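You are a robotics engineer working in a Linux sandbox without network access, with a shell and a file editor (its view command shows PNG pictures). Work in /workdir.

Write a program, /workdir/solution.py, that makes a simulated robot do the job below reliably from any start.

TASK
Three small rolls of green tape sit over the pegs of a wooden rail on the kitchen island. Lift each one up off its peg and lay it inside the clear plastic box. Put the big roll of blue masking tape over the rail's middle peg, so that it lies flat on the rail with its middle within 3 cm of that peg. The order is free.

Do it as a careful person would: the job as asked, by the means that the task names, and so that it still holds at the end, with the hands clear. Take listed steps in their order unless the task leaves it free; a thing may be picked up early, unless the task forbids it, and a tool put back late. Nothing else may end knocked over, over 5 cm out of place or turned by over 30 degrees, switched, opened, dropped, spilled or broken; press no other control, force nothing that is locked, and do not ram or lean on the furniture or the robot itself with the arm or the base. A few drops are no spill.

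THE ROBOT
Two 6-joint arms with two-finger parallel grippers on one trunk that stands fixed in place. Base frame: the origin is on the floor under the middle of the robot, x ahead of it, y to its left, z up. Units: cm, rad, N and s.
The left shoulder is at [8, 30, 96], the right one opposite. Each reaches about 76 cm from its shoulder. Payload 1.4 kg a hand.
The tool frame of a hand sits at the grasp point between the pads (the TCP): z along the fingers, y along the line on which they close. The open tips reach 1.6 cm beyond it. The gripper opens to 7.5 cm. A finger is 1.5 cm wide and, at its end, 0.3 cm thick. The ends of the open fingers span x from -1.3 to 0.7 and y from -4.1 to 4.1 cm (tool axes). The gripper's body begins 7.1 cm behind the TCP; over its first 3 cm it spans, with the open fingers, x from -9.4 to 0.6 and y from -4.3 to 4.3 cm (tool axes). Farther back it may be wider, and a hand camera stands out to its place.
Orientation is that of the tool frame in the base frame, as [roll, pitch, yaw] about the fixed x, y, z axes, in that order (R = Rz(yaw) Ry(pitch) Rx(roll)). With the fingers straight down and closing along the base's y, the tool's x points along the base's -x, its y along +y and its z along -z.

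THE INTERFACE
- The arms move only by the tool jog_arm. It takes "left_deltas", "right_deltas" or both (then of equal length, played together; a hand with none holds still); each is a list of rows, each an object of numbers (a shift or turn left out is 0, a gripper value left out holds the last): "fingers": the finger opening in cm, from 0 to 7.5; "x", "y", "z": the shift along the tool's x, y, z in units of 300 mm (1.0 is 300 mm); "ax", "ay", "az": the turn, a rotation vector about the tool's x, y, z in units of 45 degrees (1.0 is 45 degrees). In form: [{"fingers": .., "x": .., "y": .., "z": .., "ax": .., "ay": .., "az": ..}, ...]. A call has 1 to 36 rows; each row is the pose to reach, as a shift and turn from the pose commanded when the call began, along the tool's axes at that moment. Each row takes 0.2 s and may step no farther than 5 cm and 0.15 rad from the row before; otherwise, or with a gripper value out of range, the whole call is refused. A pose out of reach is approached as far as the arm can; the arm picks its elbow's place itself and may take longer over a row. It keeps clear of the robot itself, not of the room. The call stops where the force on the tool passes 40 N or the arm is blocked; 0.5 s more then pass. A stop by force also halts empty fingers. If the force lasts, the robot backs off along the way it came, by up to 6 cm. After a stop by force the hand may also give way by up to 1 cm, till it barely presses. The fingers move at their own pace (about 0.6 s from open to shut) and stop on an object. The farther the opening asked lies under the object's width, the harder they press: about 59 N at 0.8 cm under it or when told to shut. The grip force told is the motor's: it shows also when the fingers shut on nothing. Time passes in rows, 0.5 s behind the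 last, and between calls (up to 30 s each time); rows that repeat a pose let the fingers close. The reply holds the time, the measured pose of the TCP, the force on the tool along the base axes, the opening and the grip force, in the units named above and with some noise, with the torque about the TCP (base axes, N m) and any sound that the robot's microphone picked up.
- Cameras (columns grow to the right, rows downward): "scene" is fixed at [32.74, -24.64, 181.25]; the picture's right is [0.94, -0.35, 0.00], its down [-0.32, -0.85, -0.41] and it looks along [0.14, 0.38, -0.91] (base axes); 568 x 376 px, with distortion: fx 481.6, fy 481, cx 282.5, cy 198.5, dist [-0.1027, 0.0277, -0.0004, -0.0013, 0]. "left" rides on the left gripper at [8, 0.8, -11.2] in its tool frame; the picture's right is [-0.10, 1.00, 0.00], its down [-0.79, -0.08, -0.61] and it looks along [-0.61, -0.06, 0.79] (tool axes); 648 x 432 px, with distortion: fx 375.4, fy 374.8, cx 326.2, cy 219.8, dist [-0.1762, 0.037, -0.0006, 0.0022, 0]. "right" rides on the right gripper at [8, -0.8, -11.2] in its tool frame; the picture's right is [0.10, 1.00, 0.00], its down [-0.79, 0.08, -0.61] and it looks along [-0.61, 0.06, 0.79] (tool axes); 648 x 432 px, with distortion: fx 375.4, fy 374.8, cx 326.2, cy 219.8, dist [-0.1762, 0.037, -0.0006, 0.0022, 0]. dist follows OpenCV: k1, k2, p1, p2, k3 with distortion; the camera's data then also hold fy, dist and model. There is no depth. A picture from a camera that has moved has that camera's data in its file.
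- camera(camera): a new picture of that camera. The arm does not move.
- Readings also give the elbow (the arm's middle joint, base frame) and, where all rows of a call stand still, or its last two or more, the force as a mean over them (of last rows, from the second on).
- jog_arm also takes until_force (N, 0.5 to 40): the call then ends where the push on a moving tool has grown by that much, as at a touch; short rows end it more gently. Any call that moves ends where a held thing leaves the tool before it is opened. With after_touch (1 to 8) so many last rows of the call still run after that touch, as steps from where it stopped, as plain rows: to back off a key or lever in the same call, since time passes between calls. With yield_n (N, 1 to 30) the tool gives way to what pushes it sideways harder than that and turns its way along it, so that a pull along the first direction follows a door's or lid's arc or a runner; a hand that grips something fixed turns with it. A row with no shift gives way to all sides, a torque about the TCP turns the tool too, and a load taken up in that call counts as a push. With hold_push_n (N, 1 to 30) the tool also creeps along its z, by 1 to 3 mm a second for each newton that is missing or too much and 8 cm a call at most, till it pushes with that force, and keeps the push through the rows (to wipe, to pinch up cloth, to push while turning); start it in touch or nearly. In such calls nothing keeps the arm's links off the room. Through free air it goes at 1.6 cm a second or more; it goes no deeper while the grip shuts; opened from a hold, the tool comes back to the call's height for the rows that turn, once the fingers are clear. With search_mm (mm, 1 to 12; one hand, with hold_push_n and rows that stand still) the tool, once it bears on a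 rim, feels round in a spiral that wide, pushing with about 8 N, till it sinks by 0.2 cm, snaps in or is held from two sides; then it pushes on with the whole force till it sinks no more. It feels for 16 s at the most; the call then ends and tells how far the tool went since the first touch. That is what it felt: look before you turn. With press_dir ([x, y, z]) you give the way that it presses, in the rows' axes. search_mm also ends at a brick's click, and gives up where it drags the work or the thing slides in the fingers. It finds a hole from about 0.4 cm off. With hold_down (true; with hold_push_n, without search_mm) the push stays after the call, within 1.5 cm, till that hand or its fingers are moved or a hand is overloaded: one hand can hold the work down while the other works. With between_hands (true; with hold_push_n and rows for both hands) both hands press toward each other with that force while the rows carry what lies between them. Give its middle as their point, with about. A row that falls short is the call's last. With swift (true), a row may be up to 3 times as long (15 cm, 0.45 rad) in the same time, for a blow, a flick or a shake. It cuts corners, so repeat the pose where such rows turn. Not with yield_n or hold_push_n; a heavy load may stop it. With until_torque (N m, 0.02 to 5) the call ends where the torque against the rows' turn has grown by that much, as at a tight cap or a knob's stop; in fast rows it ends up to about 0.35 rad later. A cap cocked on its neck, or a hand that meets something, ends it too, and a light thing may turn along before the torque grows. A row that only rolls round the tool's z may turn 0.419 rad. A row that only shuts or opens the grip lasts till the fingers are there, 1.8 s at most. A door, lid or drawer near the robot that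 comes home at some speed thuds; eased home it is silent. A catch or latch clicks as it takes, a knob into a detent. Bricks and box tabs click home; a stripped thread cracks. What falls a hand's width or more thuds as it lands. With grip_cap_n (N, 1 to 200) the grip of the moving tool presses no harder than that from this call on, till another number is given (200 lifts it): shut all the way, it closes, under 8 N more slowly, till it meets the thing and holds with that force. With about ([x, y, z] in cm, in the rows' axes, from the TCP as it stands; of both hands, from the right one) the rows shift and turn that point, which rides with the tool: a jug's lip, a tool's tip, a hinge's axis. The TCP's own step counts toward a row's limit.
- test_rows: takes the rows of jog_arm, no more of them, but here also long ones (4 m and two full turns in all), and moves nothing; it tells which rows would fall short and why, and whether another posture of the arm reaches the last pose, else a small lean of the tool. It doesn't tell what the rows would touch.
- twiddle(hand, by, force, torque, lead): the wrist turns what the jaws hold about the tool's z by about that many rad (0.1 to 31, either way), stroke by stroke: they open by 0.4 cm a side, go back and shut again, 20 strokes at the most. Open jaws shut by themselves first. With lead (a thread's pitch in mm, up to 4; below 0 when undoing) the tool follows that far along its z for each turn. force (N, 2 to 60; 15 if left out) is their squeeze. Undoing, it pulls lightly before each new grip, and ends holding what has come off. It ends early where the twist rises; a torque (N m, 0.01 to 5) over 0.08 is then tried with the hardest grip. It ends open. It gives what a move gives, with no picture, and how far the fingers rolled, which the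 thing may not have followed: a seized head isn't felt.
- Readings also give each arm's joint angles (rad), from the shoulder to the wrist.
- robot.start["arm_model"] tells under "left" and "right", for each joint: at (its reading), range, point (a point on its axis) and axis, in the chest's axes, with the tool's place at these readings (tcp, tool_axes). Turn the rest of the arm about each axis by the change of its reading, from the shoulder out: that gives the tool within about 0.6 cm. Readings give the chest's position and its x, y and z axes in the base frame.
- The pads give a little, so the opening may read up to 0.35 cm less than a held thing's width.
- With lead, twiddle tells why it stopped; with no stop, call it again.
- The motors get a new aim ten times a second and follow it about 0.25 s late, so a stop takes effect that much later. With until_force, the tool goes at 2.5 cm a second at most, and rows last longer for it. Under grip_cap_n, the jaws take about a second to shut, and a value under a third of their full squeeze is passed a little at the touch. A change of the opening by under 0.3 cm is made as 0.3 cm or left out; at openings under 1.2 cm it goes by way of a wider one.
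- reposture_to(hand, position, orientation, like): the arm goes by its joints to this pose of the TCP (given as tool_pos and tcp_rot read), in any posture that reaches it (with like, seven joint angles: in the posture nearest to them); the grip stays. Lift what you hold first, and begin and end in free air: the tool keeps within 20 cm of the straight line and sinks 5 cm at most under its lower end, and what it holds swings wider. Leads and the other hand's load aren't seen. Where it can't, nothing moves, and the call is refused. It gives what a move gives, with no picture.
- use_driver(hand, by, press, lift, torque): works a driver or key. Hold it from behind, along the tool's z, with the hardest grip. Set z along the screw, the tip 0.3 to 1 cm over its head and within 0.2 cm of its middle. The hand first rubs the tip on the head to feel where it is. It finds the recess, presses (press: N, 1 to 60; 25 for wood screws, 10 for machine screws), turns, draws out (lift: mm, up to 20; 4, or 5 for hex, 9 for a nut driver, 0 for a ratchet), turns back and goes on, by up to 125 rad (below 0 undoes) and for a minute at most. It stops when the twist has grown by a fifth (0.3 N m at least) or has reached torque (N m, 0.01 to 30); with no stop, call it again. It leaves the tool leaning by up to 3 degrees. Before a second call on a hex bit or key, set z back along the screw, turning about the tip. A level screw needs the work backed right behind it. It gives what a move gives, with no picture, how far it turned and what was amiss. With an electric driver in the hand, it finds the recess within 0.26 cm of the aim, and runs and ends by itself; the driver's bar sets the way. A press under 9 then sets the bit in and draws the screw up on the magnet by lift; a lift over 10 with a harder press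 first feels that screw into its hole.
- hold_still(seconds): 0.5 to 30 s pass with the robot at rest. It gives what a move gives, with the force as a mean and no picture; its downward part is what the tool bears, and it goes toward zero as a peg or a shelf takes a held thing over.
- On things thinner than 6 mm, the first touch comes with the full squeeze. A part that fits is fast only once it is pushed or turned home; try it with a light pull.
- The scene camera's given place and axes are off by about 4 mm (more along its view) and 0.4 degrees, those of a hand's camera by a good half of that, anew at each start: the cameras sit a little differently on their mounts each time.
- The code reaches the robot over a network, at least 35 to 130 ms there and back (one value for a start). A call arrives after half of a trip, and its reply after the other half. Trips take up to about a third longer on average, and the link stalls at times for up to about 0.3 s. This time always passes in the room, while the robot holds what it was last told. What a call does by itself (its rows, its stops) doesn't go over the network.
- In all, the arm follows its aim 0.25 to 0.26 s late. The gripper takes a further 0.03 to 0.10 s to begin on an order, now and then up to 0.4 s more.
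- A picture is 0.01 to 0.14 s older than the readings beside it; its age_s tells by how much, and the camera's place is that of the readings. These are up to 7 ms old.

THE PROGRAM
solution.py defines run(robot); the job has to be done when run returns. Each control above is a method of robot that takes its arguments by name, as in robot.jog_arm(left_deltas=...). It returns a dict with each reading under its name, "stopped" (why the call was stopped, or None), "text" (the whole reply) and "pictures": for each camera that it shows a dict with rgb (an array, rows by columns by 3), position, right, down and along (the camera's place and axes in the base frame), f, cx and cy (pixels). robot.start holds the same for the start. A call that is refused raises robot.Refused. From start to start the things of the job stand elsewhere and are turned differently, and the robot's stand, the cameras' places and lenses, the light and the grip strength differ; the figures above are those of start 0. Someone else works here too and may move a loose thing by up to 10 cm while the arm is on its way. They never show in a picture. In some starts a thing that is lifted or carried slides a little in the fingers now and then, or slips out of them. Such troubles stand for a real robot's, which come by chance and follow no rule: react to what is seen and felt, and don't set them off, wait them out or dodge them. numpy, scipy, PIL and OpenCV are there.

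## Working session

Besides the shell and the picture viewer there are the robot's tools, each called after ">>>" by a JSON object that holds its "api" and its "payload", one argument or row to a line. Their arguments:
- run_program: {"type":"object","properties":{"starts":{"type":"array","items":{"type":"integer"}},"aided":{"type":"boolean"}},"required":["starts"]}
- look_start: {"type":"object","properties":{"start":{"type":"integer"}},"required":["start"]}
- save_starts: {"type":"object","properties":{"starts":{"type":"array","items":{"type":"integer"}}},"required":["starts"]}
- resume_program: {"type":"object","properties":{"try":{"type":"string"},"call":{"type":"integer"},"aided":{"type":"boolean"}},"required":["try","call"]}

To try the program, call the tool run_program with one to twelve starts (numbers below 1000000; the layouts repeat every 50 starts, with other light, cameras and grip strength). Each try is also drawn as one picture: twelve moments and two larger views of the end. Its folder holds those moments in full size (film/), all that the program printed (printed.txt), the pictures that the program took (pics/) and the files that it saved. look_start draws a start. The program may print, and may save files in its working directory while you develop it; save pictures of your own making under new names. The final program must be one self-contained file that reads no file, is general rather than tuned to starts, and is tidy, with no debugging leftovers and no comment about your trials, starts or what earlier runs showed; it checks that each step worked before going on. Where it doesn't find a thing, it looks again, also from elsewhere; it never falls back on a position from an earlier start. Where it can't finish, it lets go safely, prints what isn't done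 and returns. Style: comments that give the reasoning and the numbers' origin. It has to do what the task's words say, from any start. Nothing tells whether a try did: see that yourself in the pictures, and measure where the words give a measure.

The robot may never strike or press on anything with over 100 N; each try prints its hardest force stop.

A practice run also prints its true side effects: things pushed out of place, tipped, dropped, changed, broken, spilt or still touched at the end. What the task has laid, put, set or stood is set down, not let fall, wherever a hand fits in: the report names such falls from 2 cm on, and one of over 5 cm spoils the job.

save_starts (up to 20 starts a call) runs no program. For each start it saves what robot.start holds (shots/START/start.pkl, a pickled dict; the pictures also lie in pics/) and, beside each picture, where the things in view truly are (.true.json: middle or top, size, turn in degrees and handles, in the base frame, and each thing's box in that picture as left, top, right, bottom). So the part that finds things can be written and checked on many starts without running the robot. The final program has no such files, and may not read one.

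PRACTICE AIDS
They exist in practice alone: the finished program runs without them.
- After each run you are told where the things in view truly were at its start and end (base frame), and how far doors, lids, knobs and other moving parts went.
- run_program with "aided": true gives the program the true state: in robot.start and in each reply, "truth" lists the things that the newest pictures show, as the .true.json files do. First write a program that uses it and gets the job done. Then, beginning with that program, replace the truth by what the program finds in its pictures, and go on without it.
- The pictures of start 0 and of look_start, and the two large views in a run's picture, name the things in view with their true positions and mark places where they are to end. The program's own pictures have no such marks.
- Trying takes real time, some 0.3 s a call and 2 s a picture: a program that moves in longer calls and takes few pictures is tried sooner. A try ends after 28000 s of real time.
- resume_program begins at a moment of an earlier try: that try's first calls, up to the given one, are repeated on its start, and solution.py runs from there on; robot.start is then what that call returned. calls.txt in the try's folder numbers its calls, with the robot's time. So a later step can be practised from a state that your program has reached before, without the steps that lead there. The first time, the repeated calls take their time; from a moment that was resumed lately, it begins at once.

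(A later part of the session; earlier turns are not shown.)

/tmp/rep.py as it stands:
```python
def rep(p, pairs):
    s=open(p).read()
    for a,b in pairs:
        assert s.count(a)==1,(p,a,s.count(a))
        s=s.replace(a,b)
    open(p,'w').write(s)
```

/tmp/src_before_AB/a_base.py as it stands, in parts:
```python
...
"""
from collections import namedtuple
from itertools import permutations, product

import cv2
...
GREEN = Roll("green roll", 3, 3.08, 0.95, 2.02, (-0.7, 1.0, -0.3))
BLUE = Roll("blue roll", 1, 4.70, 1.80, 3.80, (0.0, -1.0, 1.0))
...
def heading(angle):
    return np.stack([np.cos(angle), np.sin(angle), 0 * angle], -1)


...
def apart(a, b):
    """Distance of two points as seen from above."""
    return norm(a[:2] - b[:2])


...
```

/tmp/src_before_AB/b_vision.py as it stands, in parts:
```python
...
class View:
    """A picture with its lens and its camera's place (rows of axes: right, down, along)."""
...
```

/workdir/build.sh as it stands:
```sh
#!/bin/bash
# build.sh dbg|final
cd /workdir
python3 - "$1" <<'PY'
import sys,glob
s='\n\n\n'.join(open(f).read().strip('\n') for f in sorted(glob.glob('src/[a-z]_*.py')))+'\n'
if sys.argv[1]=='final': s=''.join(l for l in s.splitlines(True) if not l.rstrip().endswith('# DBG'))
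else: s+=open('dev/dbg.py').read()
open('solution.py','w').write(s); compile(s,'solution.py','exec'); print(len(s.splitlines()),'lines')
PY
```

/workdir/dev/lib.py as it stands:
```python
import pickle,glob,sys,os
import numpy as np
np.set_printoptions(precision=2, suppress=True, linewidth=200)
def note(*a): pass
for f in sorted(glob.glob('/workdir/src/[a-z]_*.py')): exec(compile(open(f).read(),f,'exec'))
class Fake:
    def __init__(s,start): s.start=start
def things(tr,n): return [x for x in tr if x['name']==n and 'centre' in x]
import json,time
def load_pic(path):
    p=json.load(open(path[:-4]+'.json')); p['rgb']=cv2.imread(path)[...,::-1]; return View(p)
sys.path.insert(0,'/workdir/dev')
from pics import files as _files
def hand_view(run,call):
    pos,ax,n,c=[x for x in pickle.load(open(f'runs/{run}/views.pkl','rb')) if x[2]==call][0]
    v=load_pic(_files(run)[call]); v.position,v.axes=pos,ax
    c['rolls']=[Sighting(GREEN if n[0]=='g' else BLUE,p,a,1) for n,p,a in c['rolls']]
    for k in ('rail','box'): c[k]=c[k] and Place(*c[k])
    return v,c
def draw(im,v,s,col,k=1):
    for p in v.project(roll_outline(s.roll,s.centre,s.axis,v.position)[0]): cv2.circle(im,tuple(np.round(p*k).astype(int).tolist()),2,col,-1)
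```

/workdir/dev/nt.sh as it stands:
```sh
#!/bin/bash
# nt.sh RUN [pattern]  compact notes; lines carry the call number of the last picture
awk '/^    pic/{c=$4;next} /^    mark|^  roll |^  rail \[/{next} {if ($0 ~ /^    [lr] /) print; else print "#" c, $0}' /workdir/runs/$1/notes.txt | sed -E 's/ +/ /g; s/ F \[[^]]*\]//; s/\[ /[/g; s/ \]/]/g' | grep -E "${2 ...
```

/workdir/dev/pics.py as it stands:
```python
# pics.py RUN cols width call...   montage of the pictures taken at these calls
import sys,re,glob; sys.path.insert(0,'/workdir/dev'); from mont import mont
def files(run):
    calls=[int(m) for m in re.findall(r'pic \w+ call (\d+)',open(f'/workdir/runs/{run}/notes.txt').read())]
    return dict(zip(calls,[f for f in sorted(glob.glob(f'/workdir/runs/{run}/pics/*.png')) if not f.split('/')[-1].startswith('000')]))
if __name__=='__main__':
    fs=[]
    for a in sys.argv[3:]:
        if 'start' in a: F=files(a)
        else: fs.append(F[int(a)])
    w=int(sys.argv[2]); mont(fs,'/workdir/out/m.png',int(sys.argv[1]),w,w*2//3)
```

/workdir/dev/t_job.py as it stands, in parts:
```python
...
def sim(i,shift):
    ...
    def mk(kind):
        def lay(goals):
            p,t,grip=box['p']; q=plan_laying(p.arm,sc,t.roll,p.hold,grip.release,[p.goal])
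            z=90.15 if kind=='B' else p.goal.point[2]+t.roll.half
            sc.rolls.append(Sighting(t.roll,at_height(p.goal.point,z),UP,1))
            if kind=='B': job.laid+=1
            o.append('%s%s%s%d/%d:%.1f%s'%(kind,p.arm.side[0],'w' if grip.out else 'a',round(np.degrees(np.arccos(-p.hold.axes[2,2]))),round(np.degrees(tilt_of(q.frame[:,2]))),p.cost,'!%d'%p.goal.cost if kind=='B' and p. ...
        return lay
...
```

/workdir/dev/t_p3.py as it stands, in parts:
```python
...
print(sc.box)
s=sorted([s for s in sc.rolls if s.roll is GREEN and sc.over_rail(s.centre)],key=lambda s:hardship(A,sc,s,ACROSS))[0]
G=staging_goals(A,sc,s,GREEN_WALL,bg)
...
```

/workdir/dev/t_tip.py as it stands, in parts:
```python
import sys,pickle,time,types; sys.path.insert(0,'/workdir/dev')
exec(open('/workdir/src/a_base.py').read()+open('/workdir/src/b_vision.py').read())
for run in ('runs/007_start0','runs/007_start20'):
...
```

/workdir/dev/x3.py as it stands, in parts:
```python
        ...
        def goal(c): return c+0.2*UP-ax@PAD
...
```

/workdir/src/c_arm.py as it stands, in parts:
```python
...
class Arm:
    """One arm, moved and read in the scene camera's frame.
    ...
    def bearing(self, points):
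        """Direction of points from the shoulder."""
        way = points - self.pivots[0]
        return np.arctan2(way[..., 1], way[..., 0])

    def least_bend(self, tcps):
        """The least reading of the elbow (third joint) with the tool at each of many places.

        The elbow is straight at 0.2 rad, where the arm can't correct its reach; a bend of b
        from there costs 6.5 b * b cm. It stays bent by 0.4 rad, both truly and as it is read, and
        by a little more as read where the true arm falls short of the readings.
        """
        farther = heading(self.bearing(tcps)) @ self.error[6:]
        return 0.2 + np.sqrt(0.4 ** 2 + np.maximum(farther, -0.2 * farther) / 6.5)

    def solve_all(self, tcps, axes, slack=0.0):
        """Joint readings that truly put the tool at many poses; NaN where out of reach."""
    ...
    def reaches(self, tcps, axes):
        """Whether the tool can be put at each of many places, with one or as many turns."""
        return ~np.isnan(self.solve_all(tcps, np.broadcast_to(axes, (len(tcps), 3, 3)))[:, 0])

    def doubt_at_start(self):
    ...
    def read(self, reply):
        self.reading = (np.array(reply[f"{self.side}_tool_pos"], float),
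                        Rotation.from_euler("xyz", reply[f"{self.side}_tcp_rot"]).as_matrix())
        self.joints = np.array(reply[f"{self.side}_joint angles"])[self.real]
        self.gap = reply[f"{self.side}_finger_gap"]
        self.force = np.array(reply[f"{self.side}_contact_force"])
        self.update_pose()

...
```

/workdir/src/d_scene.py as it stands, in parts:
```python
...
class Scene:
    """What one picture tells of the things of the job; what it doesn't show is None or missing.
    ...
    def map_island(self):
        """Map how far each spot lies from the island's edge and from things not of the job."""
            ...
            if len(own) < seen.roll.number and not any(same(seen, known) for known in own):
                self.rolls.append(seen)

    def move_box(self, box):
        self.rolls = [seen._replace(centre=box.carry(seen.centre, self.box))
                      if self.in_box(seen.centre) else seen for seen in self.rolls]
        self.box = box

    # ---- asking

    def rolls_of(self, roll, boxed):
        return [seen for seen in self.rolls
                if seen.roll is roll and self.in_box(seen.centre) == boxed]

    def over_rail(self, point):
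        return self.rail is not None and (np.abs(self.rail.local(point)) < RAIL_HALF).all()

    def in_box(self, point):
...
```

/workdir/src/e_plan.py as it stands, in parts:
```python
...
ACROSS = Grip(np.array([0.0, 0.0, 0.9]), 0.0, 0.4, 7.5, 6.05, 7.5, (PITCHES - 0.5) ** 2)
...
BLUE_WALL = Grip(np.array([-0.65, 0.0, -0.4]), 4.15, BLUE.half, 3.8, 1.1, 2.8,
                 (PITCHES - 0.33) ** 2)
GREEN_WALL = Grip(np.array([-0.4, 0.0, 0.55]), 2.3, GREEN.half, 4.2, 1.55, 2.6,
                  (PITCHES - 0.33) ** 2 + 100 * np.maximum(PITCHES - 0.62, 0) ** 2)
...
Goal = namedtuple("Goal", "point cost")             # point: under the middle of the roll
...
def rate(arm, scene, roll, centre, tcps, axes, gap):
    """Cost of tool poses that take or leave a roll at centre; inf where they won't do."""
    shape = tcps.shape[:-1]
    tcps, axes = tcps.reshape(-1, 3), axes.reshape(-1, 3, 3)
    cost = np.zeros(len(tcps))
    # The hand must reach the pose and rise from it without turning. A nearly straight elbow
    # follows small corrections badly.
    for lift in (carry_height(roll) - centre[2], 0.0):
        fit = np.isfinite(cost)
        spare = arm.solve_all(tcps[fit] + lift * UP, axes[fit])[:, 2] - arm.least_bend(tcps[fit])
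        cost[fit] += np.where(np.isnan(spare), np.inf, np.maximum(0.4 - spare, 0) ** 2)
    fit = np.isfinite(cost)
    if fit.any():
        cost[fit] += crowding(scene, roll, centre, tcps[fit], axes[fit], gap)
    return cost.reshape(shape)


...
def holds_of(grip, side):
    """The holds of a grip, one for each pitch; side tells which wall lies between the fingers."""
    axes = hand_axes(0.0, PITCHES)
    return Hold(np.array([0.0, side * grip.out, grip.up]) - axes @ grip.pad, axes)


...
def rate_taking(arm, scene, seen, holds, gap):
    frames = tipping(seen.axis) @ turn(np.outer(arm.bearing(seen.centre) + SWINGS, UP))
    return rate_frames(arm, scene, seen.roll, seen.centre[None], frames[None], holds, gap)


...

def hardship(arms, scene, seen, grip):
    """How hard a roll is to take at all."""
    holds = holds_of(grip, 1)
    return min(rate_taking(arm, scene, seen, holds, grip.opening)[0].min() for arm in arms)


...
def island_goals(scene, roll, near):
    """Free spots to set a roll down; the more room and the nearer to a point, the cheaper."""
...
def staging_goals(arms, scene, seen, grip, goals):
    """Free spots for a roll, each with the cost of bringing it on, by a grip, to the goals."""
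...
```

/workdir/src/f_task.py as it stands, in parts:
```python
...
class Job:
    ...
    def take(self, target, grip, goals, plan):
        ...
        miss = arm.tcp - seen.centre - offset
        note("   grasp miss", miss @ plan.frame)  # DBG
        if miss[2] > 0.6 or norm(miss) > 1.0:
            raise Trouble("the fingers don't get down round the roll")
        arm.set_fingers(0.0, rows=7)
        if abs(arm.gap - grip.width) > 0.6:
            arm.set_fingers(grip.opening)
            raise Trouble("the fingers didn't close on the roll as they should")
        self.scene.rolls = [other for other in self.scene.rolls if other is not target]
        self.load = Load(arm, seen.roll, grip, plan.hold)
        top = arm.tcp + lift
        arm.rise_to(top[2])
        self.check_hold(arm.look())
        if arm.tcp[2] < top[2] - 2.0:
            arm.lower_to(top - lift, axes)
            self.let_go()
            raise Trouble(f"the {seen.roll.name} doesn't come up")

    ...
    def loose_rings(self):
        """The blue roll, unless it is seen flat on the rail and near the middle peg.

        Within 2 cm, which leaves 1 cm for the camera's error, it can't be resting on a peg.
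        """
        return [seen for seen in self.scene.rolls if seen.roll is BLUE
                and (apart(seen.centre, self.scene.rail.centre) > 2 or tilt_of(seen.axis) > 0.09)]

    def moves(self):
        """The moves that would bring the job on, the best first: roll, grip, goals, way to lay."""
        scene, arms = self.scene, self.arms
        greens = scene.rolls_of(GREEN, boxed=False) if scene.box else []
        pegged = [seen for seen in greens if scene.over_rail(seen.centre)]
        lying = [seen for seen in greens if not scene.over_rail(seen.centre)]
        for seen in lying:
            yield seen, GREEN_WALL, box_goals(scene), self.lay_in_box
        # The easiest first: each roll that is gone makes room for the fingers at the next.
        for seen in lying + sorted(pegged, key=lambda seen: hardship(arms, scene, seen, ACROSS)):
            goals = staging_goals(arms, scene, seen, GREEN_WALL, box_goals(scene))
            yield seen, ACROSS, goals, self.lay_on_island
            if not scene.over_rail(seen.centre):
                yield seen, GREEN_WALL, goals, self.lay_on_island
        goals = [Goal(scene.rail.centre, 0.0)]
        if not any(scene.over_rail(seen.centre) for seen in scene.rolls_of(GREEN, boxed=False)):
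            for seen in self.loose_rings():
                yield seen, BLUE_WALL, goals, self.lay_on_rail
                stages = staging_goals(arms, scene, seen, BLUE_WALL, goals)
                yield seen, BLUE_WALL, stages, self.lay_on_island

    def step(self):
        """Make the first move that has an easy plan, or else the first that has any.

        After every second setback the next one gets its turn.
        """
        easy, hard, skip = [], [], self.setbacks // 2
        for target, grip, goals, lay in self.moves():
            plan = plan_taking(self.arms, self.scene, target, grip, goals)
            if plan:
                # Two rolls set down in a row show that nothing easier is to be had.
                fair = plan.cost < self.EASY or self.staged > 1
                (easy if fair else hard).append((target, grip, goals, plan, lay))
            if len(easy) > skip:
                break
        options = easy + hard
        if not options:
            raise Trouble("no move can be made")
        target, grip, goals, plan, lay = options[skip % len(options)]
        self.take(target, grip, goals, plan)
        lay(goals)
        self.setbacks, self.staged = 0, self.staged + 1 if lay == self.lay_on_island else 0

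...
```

```bash
cd /workdir && cat > dev/t_far.py <<'EOF'
exec(open('/workdir/dev/lib.py').read())
_cr=crowding
for i in range(int(sys.argv[1]),50,2):
    st=pickle.load(open(f'shots/{i}/start.pkl','rb')); sc=Scene(View(st['pictures']['scene'])); sc.map_island(); A=[Arm(Fake(st),h) for h in('left','right')]
    G=sorted([s for s in sc.rolls if s.roll is GREEN],key=lambda s:-s.centre[1]); rest=[s for s in sc.rolls if s.roll is BLUE]
    out=[];worst=-9
    for s in G:
        sc.rolls=rest+[s]; o=[]
        for a in A:
            lim=9
            for sh in (0,-1,-2,-3,-4,-5):
                a.error=a.doubt[:,6]/a.doubt[6,6]*sh
                if np.isfinite(rate_taking(a,sc,s,holds_of(ACROSS,1),7.5)[0]).any(): lim=sh
                else: break
            o.append(lim)
        out.append(o); worst=max(worst,min(o))
    if worst>-5: print(i,'rail',sc.rail.centre[:2].round(1),'box',sc.box.centre[:2].round(1),out,flush=True)
EOF
export OMP_NUM_THREADS=1; (timeout 575 python3 dev/t_far.py 0 > /tmp/p0.txt 2>&1 & timeout 575 python3 dev/t_far.py 1 > /tmp/p1.txt 2>&1; wait); cat /tmp/p0.txt /tmp/p1.txt
```

```text
2 rail [66.6  5.7] box [50.2 -5.5] [[-3, 9], [-3, 9], [-1, 0]]
6 rail [66.3 13.8] box [53.3 -5.8] [[-5, 9], [-5, 9], [0, 9]]
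18 rail [63.6  1.5] box [ 49.7 -10.8] [[-5, 0], [-4, -2], [-2, -2]]
34 rail [62.4 -3.9] box [ 49.  -24.1] [[-5, -2], [-3, -5], [9, -3]]
44 rail [62.1 20.4] box [49.7  1.9] [[-5, 9], [-5, 9], [-4, 9]]
46 rail [66.6 29.7] box [55.1  9.8] [[-5, 9], [-5, 9], [-3, 9]]
9 rail [67.5  4.8] box [ 51.1 -16.2] [[-3, 9], [-2, 9], [0, -2]]
29 rail [61.5  2.4] box [ 45.9 -14.1] [[-5, -1], [-5, -5], [-2, -4]]
45 rail [66.6 -4.8] box [ 46.2 -25.3] [[-3, 0], [9, -4], [9, -5]]
47 rail [62.1 -3. ] box [ 47.9 -14.6] [[-5, -3], [-3, -2], [-1, -5]]
49 rail [61.8 -0.3] box [ 49.2 -11. ] [[-5, -3], [-5, -4], [-2, -4]]
```

```bash
cd /workdir && python3 - <<'EOF'
exec(open('/tmp/rep.py').read())
rep('src/c_arm.py',[
('''        The elbow is straight at 0.2 rad, where the arm can't correct its reach; a bend of b
        from there costs 6.5 b * b cm. It stays bent by 0.4 rad, both truly and as it is read, and
        by a little more as read where the true arm falls short of the readings.
        """
        farther = heading(self.bearing(tcps)) @ self.error[6:]
        return 0.2 + np.sqrt(0.4 ** 2 + np.maximum(farther, -0.2 * farther) / 6.5)
''','''        The elbow is straight at 0.2 rad, where the arm can't correct its reach; a bend of b
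        from there costs 6.5 b * b cm. It stays bent by 0.2 rad, both truly and as it is read, and
        by a little more as read where the true arm falls short of the readings.
        """
        farther = heading(self.bearing(tcps)) @ self.error[6:]
        return 0.2 + np.sqrt(0.2 ** 2 + np.maximum(farther, -0.1 * farther) / 6.5)
'''),
('''        """Whether the tool can be put at each of many places, with one or as many turns."""
        return ~np.isnan(self.solve_all(tcps, np.broadcast_to(axes, (len(tcps), 3, 3)))[:, 0])
''','''        """Whether the tool gets to each of many places, with one or as many turns, with ease."""
        joints = self.solve_all(tcps, np.broadcast_to(axes, (len(tcps), 3, 3)))
        return joints[:, 2] > self.least_bend(tcps) + 0.2
'''),
])
rep('src/e_plan.py',[
('''    # follows small corrections badly.
''','''    # follows small corrections badly, so the last 0.2 rad (8 mm of reach) are a last resort.
'''),
('''        cost[fit] += np.where(np.isnan(spare), np.inf, np.maximum(0.4 - spare, 0) ** 2)
''','''        strain = np.maximum(0.6 - spare, 0) ** 2 + 60 * np.maximum(0.2 - spare, 0) ** 2
        cost[fit] += np.where(np.isnan(spare), np.inf, strain)
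''')])
EOF
awk 'length>100 && !/# DBG$/' src/*.py; export OMP_NUM_THREADS=1; (timeout 575 python3 dev/t_far.py 0 > /tmp/p0.txt 2>&1 & timeout 575 python3 dev/t_far.py 1 > /tmp/p1.txt 2>&1; wait); cat /tmp/p0.txt /tmp/p1.txt;  (timeout 400 python3 dev/t_job.py 2 6 2 9 18 47 > /tmp/p0.txt 2>&1 & timeout 400 python3 dev/t_job.py -2 6 2 9 18 47 > /tmp/p1.txt 2>&1; wait); cat /tmp/p0.txt /tmp/p1.txt
```

```text
2 rail [66.6  5.7] box [50.2 -5.5] [[-5, 9], [-4, 9], [-2, -1]]
6 rail [66.3 13.8] box [53.3 -5.8] [[-5, 9], [-5, 9], [0, 9]]
18 rail [63.6  1.5] box [ 49.7 -10.8] [[-5, -1], [-5, -3], [-3, -3]]
34 rail [62.4 -3.9] box [ 49.  -24.1] [[-5, -3], [-5, -5], [0, -4]]
46 rail [66.6 29.7] box [55.1  9.8] [[-5, 9], [-5, 9], [-4, 9]]
9 rail [67.5  4.8] box [ 51.1 -16.2] [[-4, 9], [-3, 0], [-1, -3]]
45 rail [66.6 -4.8] box [ 46.2 -25.3] [[-4, -1], [0, -5], [9, -5]]
47 rail [62.1 -3. ] box [ 47.9 -14.6] [[-5, -4], [-4, -3], [-1, -5]]
6 Ila50/0:3.7 Blw25/20:2.7 Ila50/0:4.6 Blw35/10:3.5!2 Ila65/20:3.9 Blw35/10:0.6 Rlw50/0:0.5 29s
2 Ila60/10:3.1 Blw25/20:2.0 Ila60/10:5.3 Blw25/20:3.5 Ira65/20:2.9 Brw35/0:0.1 Rlw50/10:1.2 16s
9 Ila60/10:3.2 Brw30/10:1.1 Ila60/10:4.9 Brw30/10:2.0 Ira60/10:2.8 Brw35/0:0.4 Rlw50/10:1.4 16s
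18 Ila50/10:4.7 Blw25/20:3.6 Ira65/20:5.7 Brw35/10:1.4 Ila60/10:3.0 Blw35/10:0.9 Rlw55/0:1.3 40s
47 Ira45/10:2.6 Brw25/0:0.4 Ira55/20:6.2 Brw25/0:0.8 Ila60/10:2.5 Blw35/10:1.3 Rlw50/10:1.2 24s
6 Ila60/10:3.9 Blw25/20:2.7 Ila55/10:5.5 Blw30/20:4.2!2 TROUBLE no move can be made 41s
2 Ila60/10:3.5 Blw25/20:2.2 Ila60/10:6.2 Blw25/20:3.7!2 Ila65/20:4.3 Blw35/10:0.6 Rlw50/10:1.5 33s
9 Ila60/10:4.6 Brw30/10:1.1 Ila65/20:5.6 Brw30/10:1.3 Ira65/20:3.8 Brw35/0:0.3 Rlw55/10:1.6 31s
18 Ila50/10:5.7 Blw25/20:4.0!2 Ira65/20:5.7 Brw35/10:1.9 Ila65/20:3.9 Blw35/10:0.9 Rlw50/10:1.5 52s
47 Ila50/0:9.1 Blw25/20:8.3!2 Ila60/10:8.1 Blw35/10:6.8!4 Ira55/20:5.3 Brw30/0:1.3 Rlw50/10:1.3 72s
```

```bash
cd /workdir && cat > dev/t_far2.py <<'EOF'
exec(open('/workdir/dev/lib.py').read())
st=pickle.load(open(f'shots/6/start.pkl','rb')); sc=Scene(View(st['pictures']['scene'])); sc.map_island(); A=[Arm(Fake(st),h) for h in('left','right')]
G=sorted([s for s in sc.rolls if s.roll is GREEN],key=lambda s:-s.centre[1]); rest=[s for s in sc.rolls if s.roll is BLUE]
s=G[2]; sc.rolls=rest+[s]; print(s.centre,sc.box,rest)
_cr=crowding
for a in A:
  for sh in (0,-1,-2,-3):
    a.error=a.doubt[:,6]/a.doubt[6,6]*sh
    crowding=_cr; c1=rate_taking(a,sc,s,holds_of(ACROSS,1),7.5)[0]
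    crowding=lambda *k:0; c2=rate_taking(a,sc,s,holds_of(ACROSS,1),7.5)[0]
    crowding=_cr
    c3=np.minimum(*[rate_taking(a,sc,s,holds_of(GREEN_WALL,k),4.2)[0] for k in (1,-1)])
    print(a.side,sh,c1[-5:],'reach only',c2[-5:],'wall',c3[-5:],np.degrees(a.error[:6]),a.error[6:])
EOF
python3 dev/t_far2.py; dev/nt.sh 013_start6 'TAKE' | cut -c1-150
```

```text
[66.44  5.69 93.55] Place(centre=array([53.3 , -5.84, 94.7 ]), yaw=np.float64(1.351826244251512)) [Sighting(roll=Roll(name='blue roll', number=1, radius=4.7, half=1.8, bore=3.8, weights=(0.0, -1.0, 1.0)), centre=array([52.67, 12.35, 90.65]), axis=array([0., 0., 1.]), support=1.0)]
left 0 [ inf  inf 2.1   inf 0.76] reach only [ inf  inf 0.04 0.   0.  ] wall [ inf  inf 2.14  inf 0.66] [ 0.  0.  0.  0. -0. -0.] [ 0. -0. -0.]
left -1 [inf inf inf inf inf] reach only [ inf  inf 0.16 0.01 0.  ] wall [ inf  inf  inf  inf 1.03] [-0.03 -0.03 -0.09 -1.96  0.04  0.  ] [-1.    0.13  0.1 ]
left -2 [inf inf inf inf inf] reach only [ inf  inf  inf 0.06 0.  ] wall [inf inf inf inf inf] [-0.05 -0.06 -0.17 -3.91  0.08  0.  ] [-2.    0.25  0.19]
left -3 [inf inf inf inf inf] reach only [ inf  inf  inf 0.18 0.02] wall [inf inf inf inf inf] [-0.08 -0.09 -0.26 -5.87  0.12  0.  ] [-3.    0.38  0.29]
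right 0 [inf inf inf inf inf] reach only [ inf  inf  inf  inf 0.13] wall [inf inf inf inf inf] [ 0.  0.  0.  0. -0. -0.] [ 0.  0. -0.]
right -1 [inf inf inf inf inf] reach only [ inf  inf  inf  inf 1.96] wall [inf inf inf inf inf] [-0.03 -0.03 -0.09 -1.96  0.04  0.  ] [-1.   -0.13  0.1 ]
right -2 [inf inf inf inf inf] reach only [inf inf inf inf inf] wall [inf inf inf inf inf] [-0.05 -0.06 -0.17 -3.91  0.08  0.  ] [-2.   -0.25  0.19]
right -3 [inf inf inf inf inf] reach only [inf inf inf inf inf] wall [inf inf inf inf inf] [-0.08 -0.09 -0.26 -5.87  0.12  0.  ] [-3.   -0.38  0.29]
#7 TAKE left green roll [66.42 21.62 93.55] cost 2.14 hold [-0.69 0. 0.78] pitch 50.00 az -37.90 goal [46. 4. 88.85]
#32 TAKE right green roll [46.21 4.05 89.8] cost 0.70 hold [-0.64 -2.3 1.17] pitch 35.00 az 10.26 goal [54.07 -2.42 89.2]
#71 TAKE left green roll [66.42 13.66 93.55] cost 3.01 hold [-0.69 0. 0.78] pitch 50.00 az -35.14 goal [56. 24. 88.85]
#97 TAKE left green roll [56.11 23.9 89.8] cost 2.04 hold [-0.64 2.3 1.17] pitch 35.00 az -6.96 goal [52.54 -9.26 89.2]
#132 TAKE left green roll [66.45 5.69 93.55] cost 3.35 hold [-0.82 0. 0.58] pitch 65.00 az -61.92 goal [56. 24. 88.85]
#143 TAKE left green roll [66.45 5.68 93.55] cost 3.38 hold [-0.82 0. 0.58] pitch 65.00 az -61.92 goal [56. 24. 88.85]
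#155 TAKE left green roll [66.46 5.69 93.55] cost 3.45 hold [-0.82 0. 0.58] pitch 65.00 az -61.92 goal [56. 24. 88.85]
#165 TAKE left green roll [66.46 5.69 93.55] cost 3.42 hold [-0.82 0. 0.58] pitch 65.00 az -61.92 goal [56. 24. 88.85]
#177 TAKE left green roll [66.46 5.68 93.55] cost 3.43 hold [-0.82 0. 0.58] pitch 65.00 az -61.92 goal [56. 24. 88.85]
#206 TAKE left green roll [57.41 24.18 89.8] cost 0.29 hold [-0.66 2.3 1.11] pitch 40.00 az -6.47 goal [53.23 -6.81 91.1]
#218 TAKE left green roll [50.16 25.62 89.8] cost 0.29 hold [-0.66 2.3 1.11] pitch 40.00 az -5.67 goal [53.23 -6.8 91.1]
#250 TAKE left blue roll [52.67 12.35 90.65] cost 0.32 hold [-0.11 -4.15 1.04] pitch 50.00 az -20.73 goal [66.25 13.75 92.6]
```

View /workdir/shots/6/pics/000_scene.png

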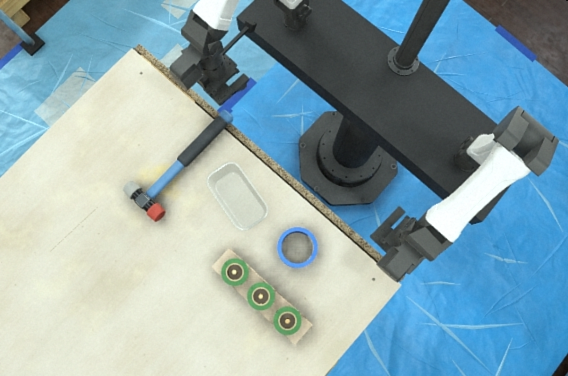

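```bash
cd /workdir && python3 - <<'EOF'
exec(open('/tmp/rep.py').read())
rep('src/a_base.py',[('from collections import namedtuple\n','from collections import namedtuple\nfrom copy import copy\n')])
rep('src/d_scene.py',[('''    # ---- asking
''','''    def without(self, roll):
        """This scene as it would be with one roll gone."""
        scene = copy(self)
        scene.rolls = [seen for seen in self.rolls if seen is not roll]
        return scene

    # ---- asking
''')])
s=open('src/f_task.py').read()
i=s.index("        goals = [Goal(scene.rail.centre, 0.0)]"); j=s.index("    def step(self):")
s=s[:i]+'''        for ring in self.loose_rings():
            if not any(scene.over_rail(seen.centre) for seen in scene.rolls_of(GREEN, boxed=False)):
                goals = [Goal(scene.rail.centre, 0.0)]
                yield ring, BLUE_WALL, goals, self.lay_on_rail
                stages = staging_goals(arms, scene, ring, BLUE_WALL, goals)
                yield ring, BLUE_WALL, stages, self.lay_on_island
            elif any(hardship(arms, scene, seen) > hardship(arms, scene.without(ring), seen) + 1.5
                     for seen in pegged):
                # It is in the way of the hand's camera, which sweeps up to 16 cm round a roll.
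                aside = [goal for goal in island_goals(scene, BLUE, ring.centre)
                         if all(apart(goal.point, seen.centre) > 21 for seen in pegged)]
                yield ring, BLUE_WALL, aside, self.lay_on_island

'''+s[j:]
open('src/f_task.py','w').write(s)
rep('src/f_task.py',[
('hardship(arms, scene, seen, ACROSS)','hardship(arms, scene, seen)'),
('''        self.scene.rolls = [other for other in self.scene.rolls if other is not target]
''','''        self.scene = self.scene.without(target)
'''),
('or else the first that has any.','or else the one with the least hard.'),
('options = easy + hard','options = easy + sorted(hard, key=lambda option: option[3].cost)'),
])
rep('src/e_plan.py',[('''def hardship(arms, scene, seen, grip):
    """How hard a roll is to take at all."""
    holds = holds_of(grip, 1)
    return min(rate_taking(arm, scene, seen, holds, grip.opening)[0].min() for arm in arms)
''','''def hardship(arms, scene, seen):
    """How hard a green roll is to take across its middle."""
    holds = holds_of(ACROSS, 1)
    return min(rate_taking(arm, scene, seen, holds, ACROSS.opening)[0].min() for arm in arms)
''')])
EOF
sed -i 's/,ACROSS))\[/))[/' dev/t_plan.py dev/t_p3.py; sed -i "s/o.append('%s%s%s%d/o.append(('*' if t.roll is BLUE and kind=='I' else '')+'%s%s%s%d/" dev/t_job.py
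awk 'length>100 && !/# DBG$/' src/*.py; export OMP_NUM_THREADS=1; (timeout 570 python3 dev/t_job.py 0 6 2 9 18 47 34 49 20 > /tmp/p0.txt 2>&1 & timeout 570 python3 dev/t_job.py -2.5 6 2 9 18 47 34 49 > /tmp/p1.txt 2>&1; wait); cat /tmp/p0.txt /tmp/p1.txt
```

```text
6 Ila50/0:3.2 Blw25/20:2.6 Ila50/0:4.0 Blw35/10:3.3!2 Ila65/20:3.3 Blw35/10:0.5 Rlw50/0:0.4 37s
2 Ila50/0:2.7 Blw20/20:1.7 Ira65/20:3.1 Brw25/0:0.4 Ila60/10:1.6 Blw30/10:0.5 Rlw55/0:1.0 37s
9 Ila60/10:2.7 Brw30/10:1.2 Ila60/10:4.3 Brw30/10:2.0 Ira60/10:1.8 Brw35/0:0.4 Rlw50/10:1.1 40s
18 Ila50/10:3.9 Blw25/20:2.9 Ira65/20:4.5 Brw30/0:0.8 Ila50/0:1.6 Blw35/10:0.7 Rlw55/0:1.1 65s
47 Ira45/10:1.4 Brw25/0:0.4 Ira55/20:5.3 Brw30/10:0.8 Ila60/10:2.0 Blw35/10:0.9 Rlw55/0:1.0 61s
34 Ila50/0:1.4 Brw35/10:0.4 Ila60/10:2.1 Brw35/10:0.7 Ira45/0:1.2 Brw35/0:0.1 Rrw50/0:0.3 30s
49 Ila45/0:1.1 Brw25/0:0.2 Ila50/10:1.9 Brw25/0:0.5 Ira50/0:1.3 Brw30/0:0.1 Rlw50/0:0.6 34s
20 Ila45/0:1.4 Blw20/10:0.8 Ila45/10:3.0 Brw20/0:0.4 Ira60/10:1.2 Brw35/0:0.1 Rlw45/0:0.2 32s
6 *Irw55/0:2.2 Ila60/10:4.4 Blw25/20:3.2 Ila60/10:5.5 Blw30/20:4.3!2 Ila60/10:1.7 Blw35/10:0.7 *Irw50/0:3.0 Rlw55/0:0.9 91s
2 Ila60/10:3.6 Blw25/20:2.3 Ila65/20:6.7 Blw30/20:3.8!2 TROUBLE no move can be made 62s
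9 Ila65/20:5.2 Brw30/10:1.2 Ila65/20:6.6 Brw30/10:1.9 Ira65/20:4.4 Brw35/0:0.4 Rlw55/10:1.7 47s
18 Ira65/20:6.0 Brw40/10:1.7 Ila55/10:6.3 Blw25/20:4.8!2 Ila65/20:4.0 Blw35/10:1.2 Rlw55/10:1.7 74s
47 Ira55/20:4.5 Brw30/0:0.6 Ila55/10:8.2 *Ilw30/0:0.5 Blw35/20:7.3!4 Ila60/10:3.0 Brw25/0:1.0 Rlw50/10:1.3 81s
34 Ila60/10:2.5 Brw35/10:0.5 Ira50/0:3.8 Brw35/10:1.2 Ira55/10:2.6 Brw35/0:0.2 Rrw55/0:1.0 32s
49 Ila50/10:1.9 Brw30/0:0.4 Ira60/10:2.6 Brw25/0:0.5 Ila55/10:1.8 Brw30/0:0.2 Rlw50/10:1.2 30s
```

```bash
cd /workdir && ./build.sh dbg
```

```text
1809 lines
```

>>> {"api": "run_program", "payload": {
  "starts": [106,102,109,118,147,126,129,139,120,145],
  "aided": true
}}

```text
start 106: the program ran to its end; ended at 829 s after 347 calls; force stops 0; side effects: none; picture: runs/030_start106/film.png
truly, at the start (base frame, cm): insulating tape middle [67.0, 21.6, 93.5], turned -90.0 degrees; food box top [53.8, -6.0, 89.2], turned -102.0 degrees; insulating tape middle [67.0, 5.6, 93.5], turned -90.0 degrees; insulating tape middle [67.0, 13.6, 93.5], turned -90.0 degrees; masking tape roll middle [53.2, 12.3, 90.6], turned 152.0 degrees; dowelled rail middle [67.0, 13.6, 90.7], turned -90.0 degrees; food box middle [53.8, -6.0, 91.8], turned -102.0 degrees; soft-face mallet middle [55.5, -22.9, 90.6], turned 0.0 degrees
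truly, at the end (base frame, cm): insulating tape middle [55.0, -2.7, 90.1], turned -42.0 degrees; food box top [54.0, -6.1, 89.2], turned -102.0 degrees; insulating tape middle [54.1, -6.4, 92.0], turned -111.0 degrees; insulating tape middle [53.4, -9.8, 90.1], turned 178.0 degrees; masking tape roll middle [67.4, 13.6, 94.4], turned 169.0 degrees; dowelled rail middle [67.0, 13.6, 90.7], turned -90.0 degrees
truly, parts that move: near island cabinet top drawer slides from 0 (shut) to 460 (open) mm: 0 at the start, 0 to 0 on the way, 0 at the end; dowel 3 slides from -1 (shut) to 15 (open) mm: 0 at the start, 0 to 0 on the way, 0 at the end; dowel 2 slides from -1 (shut) to 15 (open) mm: 0 at the start, 0 to 0 on the way, 0 at the end; dowel 1 slides from -1 (shut) to 15 (open) mm: 0 at the start, 0 to 0 on the way, 0 at the end
Done.

start 102: the program ran to its end; ended at 696 s after 290 calls; force stops 0; side effects: none; picture: runs/030_start102/film.png
truly, at the start (base frame, cm): insulating tape middle [67.0, 13.7, 93.5], turned -90.0 degrees; food box top [50.3, -5.4, 89.2], turned -62.0 degrees; insulating tape middle [67.0, -2.3, 93.5], turned -90.0 degrees; insulating tape middle [67.0, 5.7, 93.5], turned -90.0 degrees; masking tape roll middle [54.6, 14.6, 90.6], turned -174.0 degrees; dowelled rail middle [67.0, 5.7, 90.7], turned -90.0 degrees; food box middle [50.3, -5.4, 91.8], turned -62.0 degrees; soft-face mallet middle [55.5, -30.8, 90.6], turned 0.0 degrees; dowel 1 middle [67.0, 13.7, 93.8], slid to 0.0 (shut -0.1, open 1.5); dowel 2 middle [67.0, 5.7, 93.8], slid to 0.0 (shut -0.1, open 1.5)
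truly, at the end (base frame, cm): insulating tape middle [48.8, -1.9, 90.1], turned -26.0 degrees; food box top [50.4, -5.4, 89.2], turned -61.0 degrees; insulating tape middle [50.9, -5.6, 92.0], turned -54.0 degrees; insulating tape middle [52.4, -8.6, 90.1], turned -83.0 degrees; masking tape roll middle [67.5, 5.3, 94.4], turned -139.0 degrees; dowelled rail middle [67.0, 5.7, 90.7], turned -90.0 degrees; soft-face mallet middle [55.5, -30.8, 90.6], turned 0.0 degrees
truly, parts that move: dowel 1 slides from -1 (shut) to 15 (open) mm: 0 at the start, 0 to 0 on the way, 0 at the end; dowel 2 slides from -1 (shut) to 15 (open) mm: 0 at the start, 0 to 0 on the way, 0 at the end; dowel 3 slides from -1 (shut) to 15 (open) mm: 0 at the start, 0 to 0 on the way, 0 at the end
Looking again: the green roll is harder to reach than it seemed.
Done.

start 109: the program ran to its end; ended at 776 s after 327 calls; force stops 0; side effects: none; picture: runs/030_start109/film.png
truly, at the start (base frame, cm): insulating tape middle [67.0, 12.4, 93.5], turned -90.0 degrees; food box top [50.7, -16.6, 89.2], turned -155.0 degrees; insulating tape middle [67.0, -3.6, 93.5], turned -90.0 degrees; insulating tape middle [67.0, 4.4, 93.5], turned -90.0 degrees; masking tape roll middle [55.8, 13.5, 90.6], turned 40.0 degrees; dowelled rail middle [67.0, 4.4, 90.7], turned -90.0 degrees; food box middle [50.7, -16.6, 91.8], turned -155.0 degrees; soft-face mallet middle [55.5, -32.1, 90.6], turned 0.0 degrees; dowel 2 middle [67.0, 4.4, 93.8], slid to 0.0 (shut -0.1, open 1.5)
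truly, at the end (base frame, cm): insulating tape middle [47.5, -18.4, 90.1], turned 148.0 degrees; food box top [50.8, -16.6, 89.2], turned -155.0 degrees; insulating tape middle [54.1, -15.4, 90.1], turned -166.0 degrees; insulating tape middle [50.9, -16.7, 92.0], turned -173.0 degrees; masking tape roll middle [67.2, 4.7, 94.4], turned 78.0 degrees; dowelled rail middle [67.0, 4.4, 90.7], turned -90.0 degrees; food box middle [50.8, -16.6, 91.8], turned -155.0 degrees
truly, parts that move: dowel 2 slides from -1 (shut) to 15 (open) mm: 0 at the start, 0 to 0 on the way, 0 at the end; dowel 3 slides from -1 (shut) to 15 (open) mm: 0 at the start, 0 to 0 on the way, 0 at the end; dowel 1 slides from -1 (shut) to 15 (open) mm: 0 at the start, 0 to 0 on the way, 0 at the end
Looking again: the green roll isn't where it was expected.
Done.

start 118: the program ran to its end; ended at 862 s after 357 calls; force stops 0; side effects: none; picture: runs/030_start118/film.png
truly, at the start (base frame, cm): insulating tape middle [62.0, 9.5, 93.5], turned -90.0 degrees; food box top [48.3, -10.7, 89.2], turned -86.0 degrees; insulating tape middle [62.0, -6.5, 93.5], turned -90.0 degrees; insulating tape middle [62.0, 1.5, 93.5], turned -90.0 degrees; masking tape roll middle [45.4, 10.1, 90.6], turned -115.0 degrees; dowelled rail middle [62.0, 1.5, 90.7], turned -90.0 degrees; food box middle [48.3, -10.7, 91.8], turned -86.0 degrees; soft-face mallet middle [50.5, -35.0, 90.6], turned 0.0 degrees; dowel 1 middle [62.0, 9.5, 93.8], slid to 0.0 (shut -0.1, open 1.5); dowel 2 middle [62.0, 1.5, 93.8], slid to 0.0 (shut -0.1, open 1.5)
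truly, at the end (base frame, cm): insulating tape middle [48.4, -6.8, 90.1], turned -41.0 degrees; food box top [48.4, -10.6, 89.2], turned -86.0 degrees; insulating tape middle [48.7, -10.3, 92.0], turned -121.0 degrees; insulating tape middle [48.8, -14.0, 90.1], turned -108.0 degrees; masking tape roll middle [61.5, 1.9, 94.4], turned -177.0 degrees; dowelled rail middle [62.0, 1.5, 90.7], turned -90.0 degrees; soft-face mallet middle [50.5, -35.0, 90.6], turned 0.0 degrees; food box middle [48.4, -10.6, 91.8], turned -86.0 degrees
truly, parts that move: dowel 1 slides from -1 (shut) to 15 (open) mm: 0 at the start, 0 to 0 on the way, 0 at the end; dowel 2 slides from -1 (shut) to 15 (open) mm: 0 at the start, 0 to 0 on the way, 0 at the end; dowel 3 slides from -1 (shut) to 15 (open) mm: 0 at the start, 0 to 0 on the way, 0 at the end
Looking again: the roll has slipped out of the fingers.
Looking again: the roll has slipped out of the fingers.
Looking again: the roll has slipped out of the fingers.
Done.

start 147: the program ran to its end; ended at 628 s after 269 calls; force stops 0; side effects: none; picture: runs/030_start147/film.png
truly, at the start (base frame, cm): insulating tape middle [62.0, 4.9, 93.5], turned -90.0 degrees; food box top [47.9, -14.7, 89.2], turned 57.0 degrees; insulating tape middle [62.0, -11.1, 93.5], turned -90.0 degrees; insulating tape middle [62.0, -3.1, 93.5], turned -90.0 degrees; masking tape roll middle [44.6, 2.4, 90.6], turned 87.0 degrees; dowelled rail middle [62.0, -3.1, 90.7], turned -90.0 degrees; food box middle [47.9, -14.7, 91.8], turned 57.0 degrees; soft-face mallet middle [50.5, -39.6, 90.6], turned 0.0 degrees; dowel 3 middle [62.0, -11.1, 93.8], slid to 0.0 (shut -0.1, open 1.5); dowel 1 middle [62.0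, 4.9, 93.8], slid to 0.0 (shut -0.1, open 1.5); dowel 2 middle [62.0, -3.1, 93.8], slid to 0.0 (shut -0.1, open 1.5)
truly, at the end (base frame, cm): insulating tape middle [50.0, -11.6, 90.1], turned -69.0 degrees; food box top [47.9, -14.6, 89.2], turned 58.0 degrees; insulating tape middle [48.3, -14.7, 92.0], turned -101.0 degrees; insulating tape middle [46.1, -17.7, 90.1], turned -119.0 degrees; masking tape roll middle [61.7, -2.4, 94.4], turned 70.0 degrees; dowelled rail middle [62.0, -3.1, 90.7], turned -90.0 degrees; soft-face mallet middle [50.5, -39.6, 90.6], turned 0.0 degrees; food box middle [47.9, -14.6, 91.8], turned 58.0 degrees
truly, parts that move: dowel 3 slides from -1 (shut) to 15 (open) mm: 0 at the start, 0 to 0 on the way, 0 at the end; dowel 1 slides from -1 (shut) to 15 (open) mm: 0 at the start, 0 to 0 on the way, 0 at the end; dowel 2 slides from -1 (shut) to 15 (open) mm: 0 at the start, 0 to 0 on the way, 0 at the end
Done.

start 126: the program ran to its end; ended at 626 s after 262 calls; force stops 0; side effects: none; picture: runs/030_start126/film.png
truly, at the start (base frame, cm): insulating tape middle [62.0, 3.5, 93.5], turned -90.0 degrees; food box top [49.6, -21.3, 89.2], turned 109.0 degrees; insulating tape middle [62.0, -12.5, 93.5], turned -90.0 degrees; insulating tape middle [62.0, -4.5, 93.5], turned -90.0 degrees; masking tape roll middle [46.4, -0.1, 90.6], turned 80.0 degrees; dowelled rail middle [62.0, -4.5, 90.7], turned -90.0 degrees; food box middle [49.6, -21.3, 91.8], turned 109.0 degrees; soft-face mallet middle [50.5, -41.0, 90.6], turned 0.0 degrees; near island cabinet top drawer middle [68.8, 9.8, 76.4], slid to 0.0 (shut 0.0, open 46.0)
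truly, at the end (base frame, cm): insulating tape middle [51.2, -24.8, 90.1], turned -127.0 degrees; food box top [50.0, -21.3, 89.2], turned 110.0 degrees; insulating tape middle [50.0, -21.4, 92.0], turned 5.0 degrees; insulating tape middle [48.9, -18.0, 90.1], turned -19.0 degrees; masking tape roll middle [61.8, -4.2, 94.4], turned 79.0 degrees; dowelled rail middle [62.0, -4.5, 90.7], turned -90.0 degrees; food box middle [50.0, -21.3, 91.8], turned 110.0 degrees; soft-face mallet middle [50.5, -41.0, 90.6], turned 0.0 degrees
truly, parts that move: near island cabinet top drawer slides from 0 (shut) to 460 (open) mm: 0 at the start, 0 to 0 on the way, 0 at the end; dowel 1 slides from -1 (shut) to 15 (open) mm: 0 at the start, 0 to 0 on the way, 0 at the end; dowel 2 slides from -1 (shut) to 15 (open) mm: 0 at the start, 0 to 0 on the way, 0 at the end; dowel 3 slides from -1 (shut) to 15 (open) mm: 0 at the start, 0 to 0 on the way, 0 at the end
Done.

start 129: the program ran to its end; ended at 633 s after 262 calls; force stops 0; side effects: none; picture: runs/030_start129/film.png
truly, at the start (base frame, cm): insulating tape middle [62.0, 10.2, 93.5], turned -90.0 degrees; food box top [45.9, -14.1, 89.2], turned 106.0 degrees; insulating tape middle [62.0, -5.8, 93.5], turned -90.0 degrees; insulating tape middle [62.0, 2.2, 93.5], turned -90.0 degrees; masking tape roll middle [47.0, 6.8, 90.6], turned -131.0 degrees; dowelled rail middle [62.0, 2.2, 90.7], turned -90.0 degrees; food box middle [45.9, -14.1, 91.8], turned 106.0 degrees; soft-face mallet middle [50.5, -34.3, 90.6], turned 0.0 degrees; dowel 1 middle [62.0, 10.2, 93.8], slid to 0.0 (shut -0.1, open 1.5); dowel 3 middle [62.0, -5.8, 93.8], slid to 0.0 (shut -0.1, open 1.5);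 dowel 2 middle [62.0, 2.2, 93.8], slid to 0.0 (shut -0.1, open 1.5)
truly, at the end (base frame, cm): insulating tape middle [45.5, -10.5, 90.1], turned -44.0 degrees; food box top [46.3, -14.1, 89.2], turned 106.0 degrees; insulating tape middle [46.7, -14.1, 92.0], turned -100.0 degrees; insulating tape middle [47.6, -17.3, 90.1], turned -91.0 degrees; masking tape roll middle [61.6, 2.1, 94.4], turned -114.0 degrees; dowelled rail middle [62.0, 2.2, 90.7], turned -90.0 degrees; soft-face mallet middle [50.5, -34.3, 90.6], turned 0.0 degrees; food box middle [46.3, -14.1, 91.8], turned 106.0 degrees
truly, parts that move: dowel 1 slides from -1 (shut) to 15 (open) mm: 0 at the start, 0 to 0 on the way, 0 at the end; dowel 3 slides from -1 (shut) to 15 (open) mm: 0 at the start, 0 to 0 on the way, 0 at the end; dowel 2 slides from -1 (shut) to 15 (open) mm: 0 at the start, 0 to 0 on the way, 0 at the end
Done.

start 139: the program ran to its end; ended at 628 s after 260 calls; force stops 0; side effects: none; picture: runs/030_start139/film.png
truly, at the start (base frame, cm): insulating tape middle [62.0, 9.9, 93.5], turned -90.0 degrees; food box top [47.7, -18.0, 89.2], turned 145.0 degrees; insulating tape middle [62.0, -6.1, 93.5], turned -90.0 degrees; insulating tape middle [62.0, 1.9, 93.5], turned -90.0 degrees; masking tape roll middle [45.8, 1.5, 90.6], turned -137.0 degrees; dowelled rail middle [62.0, 1.9, 90.7], turned -90.0 degrees; food box middle [47.7, -18.0, 91.8], turned 145.0 degrees; soft-face mallet middle [50.5, -34.6, 90.6], turned 0.0 degrees; dowel 3 middle [62.0, -6.1, 93.8], slid to 0.0 (shut -0.1, open 1.5); dowel 1 middle [62.0, 9.9, 93.8], slid to 0.0 (shut -0.1, open 1.5); dowel 2 middle [62.0, 1.9, 93.8], slid to 0.0 (shut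 -0.1, open 1.5)
truly, at the end (base frame, cm): insulating tape middle [50.8, -20.1, 90.1], turned -83.0 degrees; food box top [47.5, -18.1, 89.2], turned 145.0 degrees; insulating tape middle [44.8, -16.1, 90.1], turned -14.0 degrees; insulating tape middle [47.8, -18.3, 92.0], turned -142.0 degrees; masking tape roll middle [61.4, 1.4, 94.4], turned -138.0 degrees; dowelled rail middle [62.0, 1.9, 90.7], turned -90.0 degrees; food box middle [47.5, -18.1, 91.8], turned 145.0 degrees; soft-face mallet middle [50.5, -34.6, 90.6], turned 0.0 degrees
truly, parts that move: dowel 3 slides from -1 (shut) to 15 (open) mm: 0 at the start, 0 to 0 on the way, 0 at the end; dowel 1 slides from -1 (shut) to 15 (open) mm: 0 at the start, 0 to 0 on the way, 0 at the end; dowel 2 slides from -1 (shut) to 15 (open) mm: 0 at the start, 0 to 0 on the way, 0 at the end
Done.

start 120: the program ran to its end; ended at 646 s after 275 calls; force stops 0; side effects: none; picture: runs/030_start120/film.png
truly, at the start (base frame, cm): insulating tape middle [62.0, 16.9, 93.5], turned -90.0 degrees; food box top [45.5, -3.5, 89.2], turned 130.0 degrees; insulating tape middle [62.0, 0.9, 93.5], turned -90.0 degrees; insulating tape middle [62.0, 8.9, 93.5], turned -90.0 degrees; masking tape roll middle [46.4, 16.4, 90.6], turned -127.0 degrees; dowelled rail middle [62.0, 8.9, 90.7], turned -90.0 degrees; soft-face mallet middle [50.5, -27.6, 90.6], turned 0.0 degrees; dowel 1 middle [62.0, 16.9, 93.8], slid to 0.0 (shut -0.1, open 1.5); food box middle [45.5, -3.5, 91.8], turned 130.0 degrees; dowel 2 middle [62.0, 8.9, 93.8], slid to 0.0 (shut -0.1, open 1.5); dowel 3 middle [62.0, 0.9, 93.8], slid to 0.0 (shut -0.1, open 1.5)
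truly, at the end (base frame, cm): insulating tape middle [43.4, -0.5, 90.1], turned -39.0 degrees; food box top [45.6, -3.5, 89.2], turned 130.0 degrees; insulating tape middle [46.0, -3.6, 92.0], turned -70.0 degrees; insulating tape middle [48.0, -6.3, 90.1], turned -53.0 degrees; masking tape roll middle [62.1, 8.4, 94.4], turned -139.0 degrees; dowelled rail middle [62.0, 8.9, 90.7], turned -90.0 degrees; soft-face mallet middle [50.5, -27.6, 90.6], turned 0.0 degrees
truly, parts that move: dowel 1 slides from -1 (shut) to 15 (open) mm: 0 at the start, 0 to 0 on the way, 0 at the end; dowel 2 slides from -1 (shut) to 15 (open) mm: 0 at the start, 0 to 0 on the way, 0 at the end; dowel 3 slides from -1 (shut) to 15 (open) mm: 0 at the start, 0 to 0 on the way, 0 at the end
Done.

start 145: the program ran to its end; ended at 640 s after 269 calls; force stops 0; side effects: none; picture: runs/030_start145/film.png
truly, at the start (base frame, cm): insulating tape middle [67.0, 2.6, 93.5], turned -90.0 degrees; food box top [46.5, -25.7, 89.2], turned -90.0 degrees; insulating tape middle [67.0, -13.4, 93.5], turned -90.0 degrees; insulating tape middle [67.0, -5.4, 93.5], turned -90.0 degrees; masking tape roll middle [51.4, 0.3, 90.6], turned 122.0 degrees; dowelled rail middle [67.0, -5.4, 90.7], turned -90.0 degrees; food box middle [46.5, -25.7, 91.8], turned -90.0 degrees; soft-face mallet middle [55.5, -41.9, 90.6], turned 0.0 degrees; dowel 3 middle [67.0, -13.4, 93.8], slid to 0.0 (shut -0.1, open 1.5); dowel 2 middle [67.0, -5.4, 93.8], slid to 0.0 (shut -0.1, open 1.5)
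truly, at the end (base frame, cm): insulating tape middle [47.0, -22.2, 90.1], turned -130.0 degrees; food box top [46.7, -25.7, 89.2], turned -89.0 degrees; insulating tape middle [47.1, -29.5, 90.1], turned -166.0 degrees; insulating tape middle [47.0, -26.0, 92.0], turned -143.0 degrees; masking tape roll middle [66.7, -5.3, 94.4], turned 123.0 degrees; dowelled rail middle [67.0, -5.4, 90.7], turned -90.0 degrees; food box middle [46.7, -25.7, 91.8], turned -89.0 degrees; soft-face mallet middle [55.5, -41.9, 90.6], turned 0.0 degrees
truly, parts that move: dowel 3 slides from -1 (shut) to 15 (open) mm: 0 at the start, 0 to 0 on the way, 0 at the end; dowel 2 slides from -1 (shut) to 15 (open) mm: 0 at the start, 0 to 0 on the way, 0 at the end; dowel 1 slides from -1 (shut) to 15 (open) mm: 0 at the start, 0 to 0 on the way, 0 at the end
Done.
```

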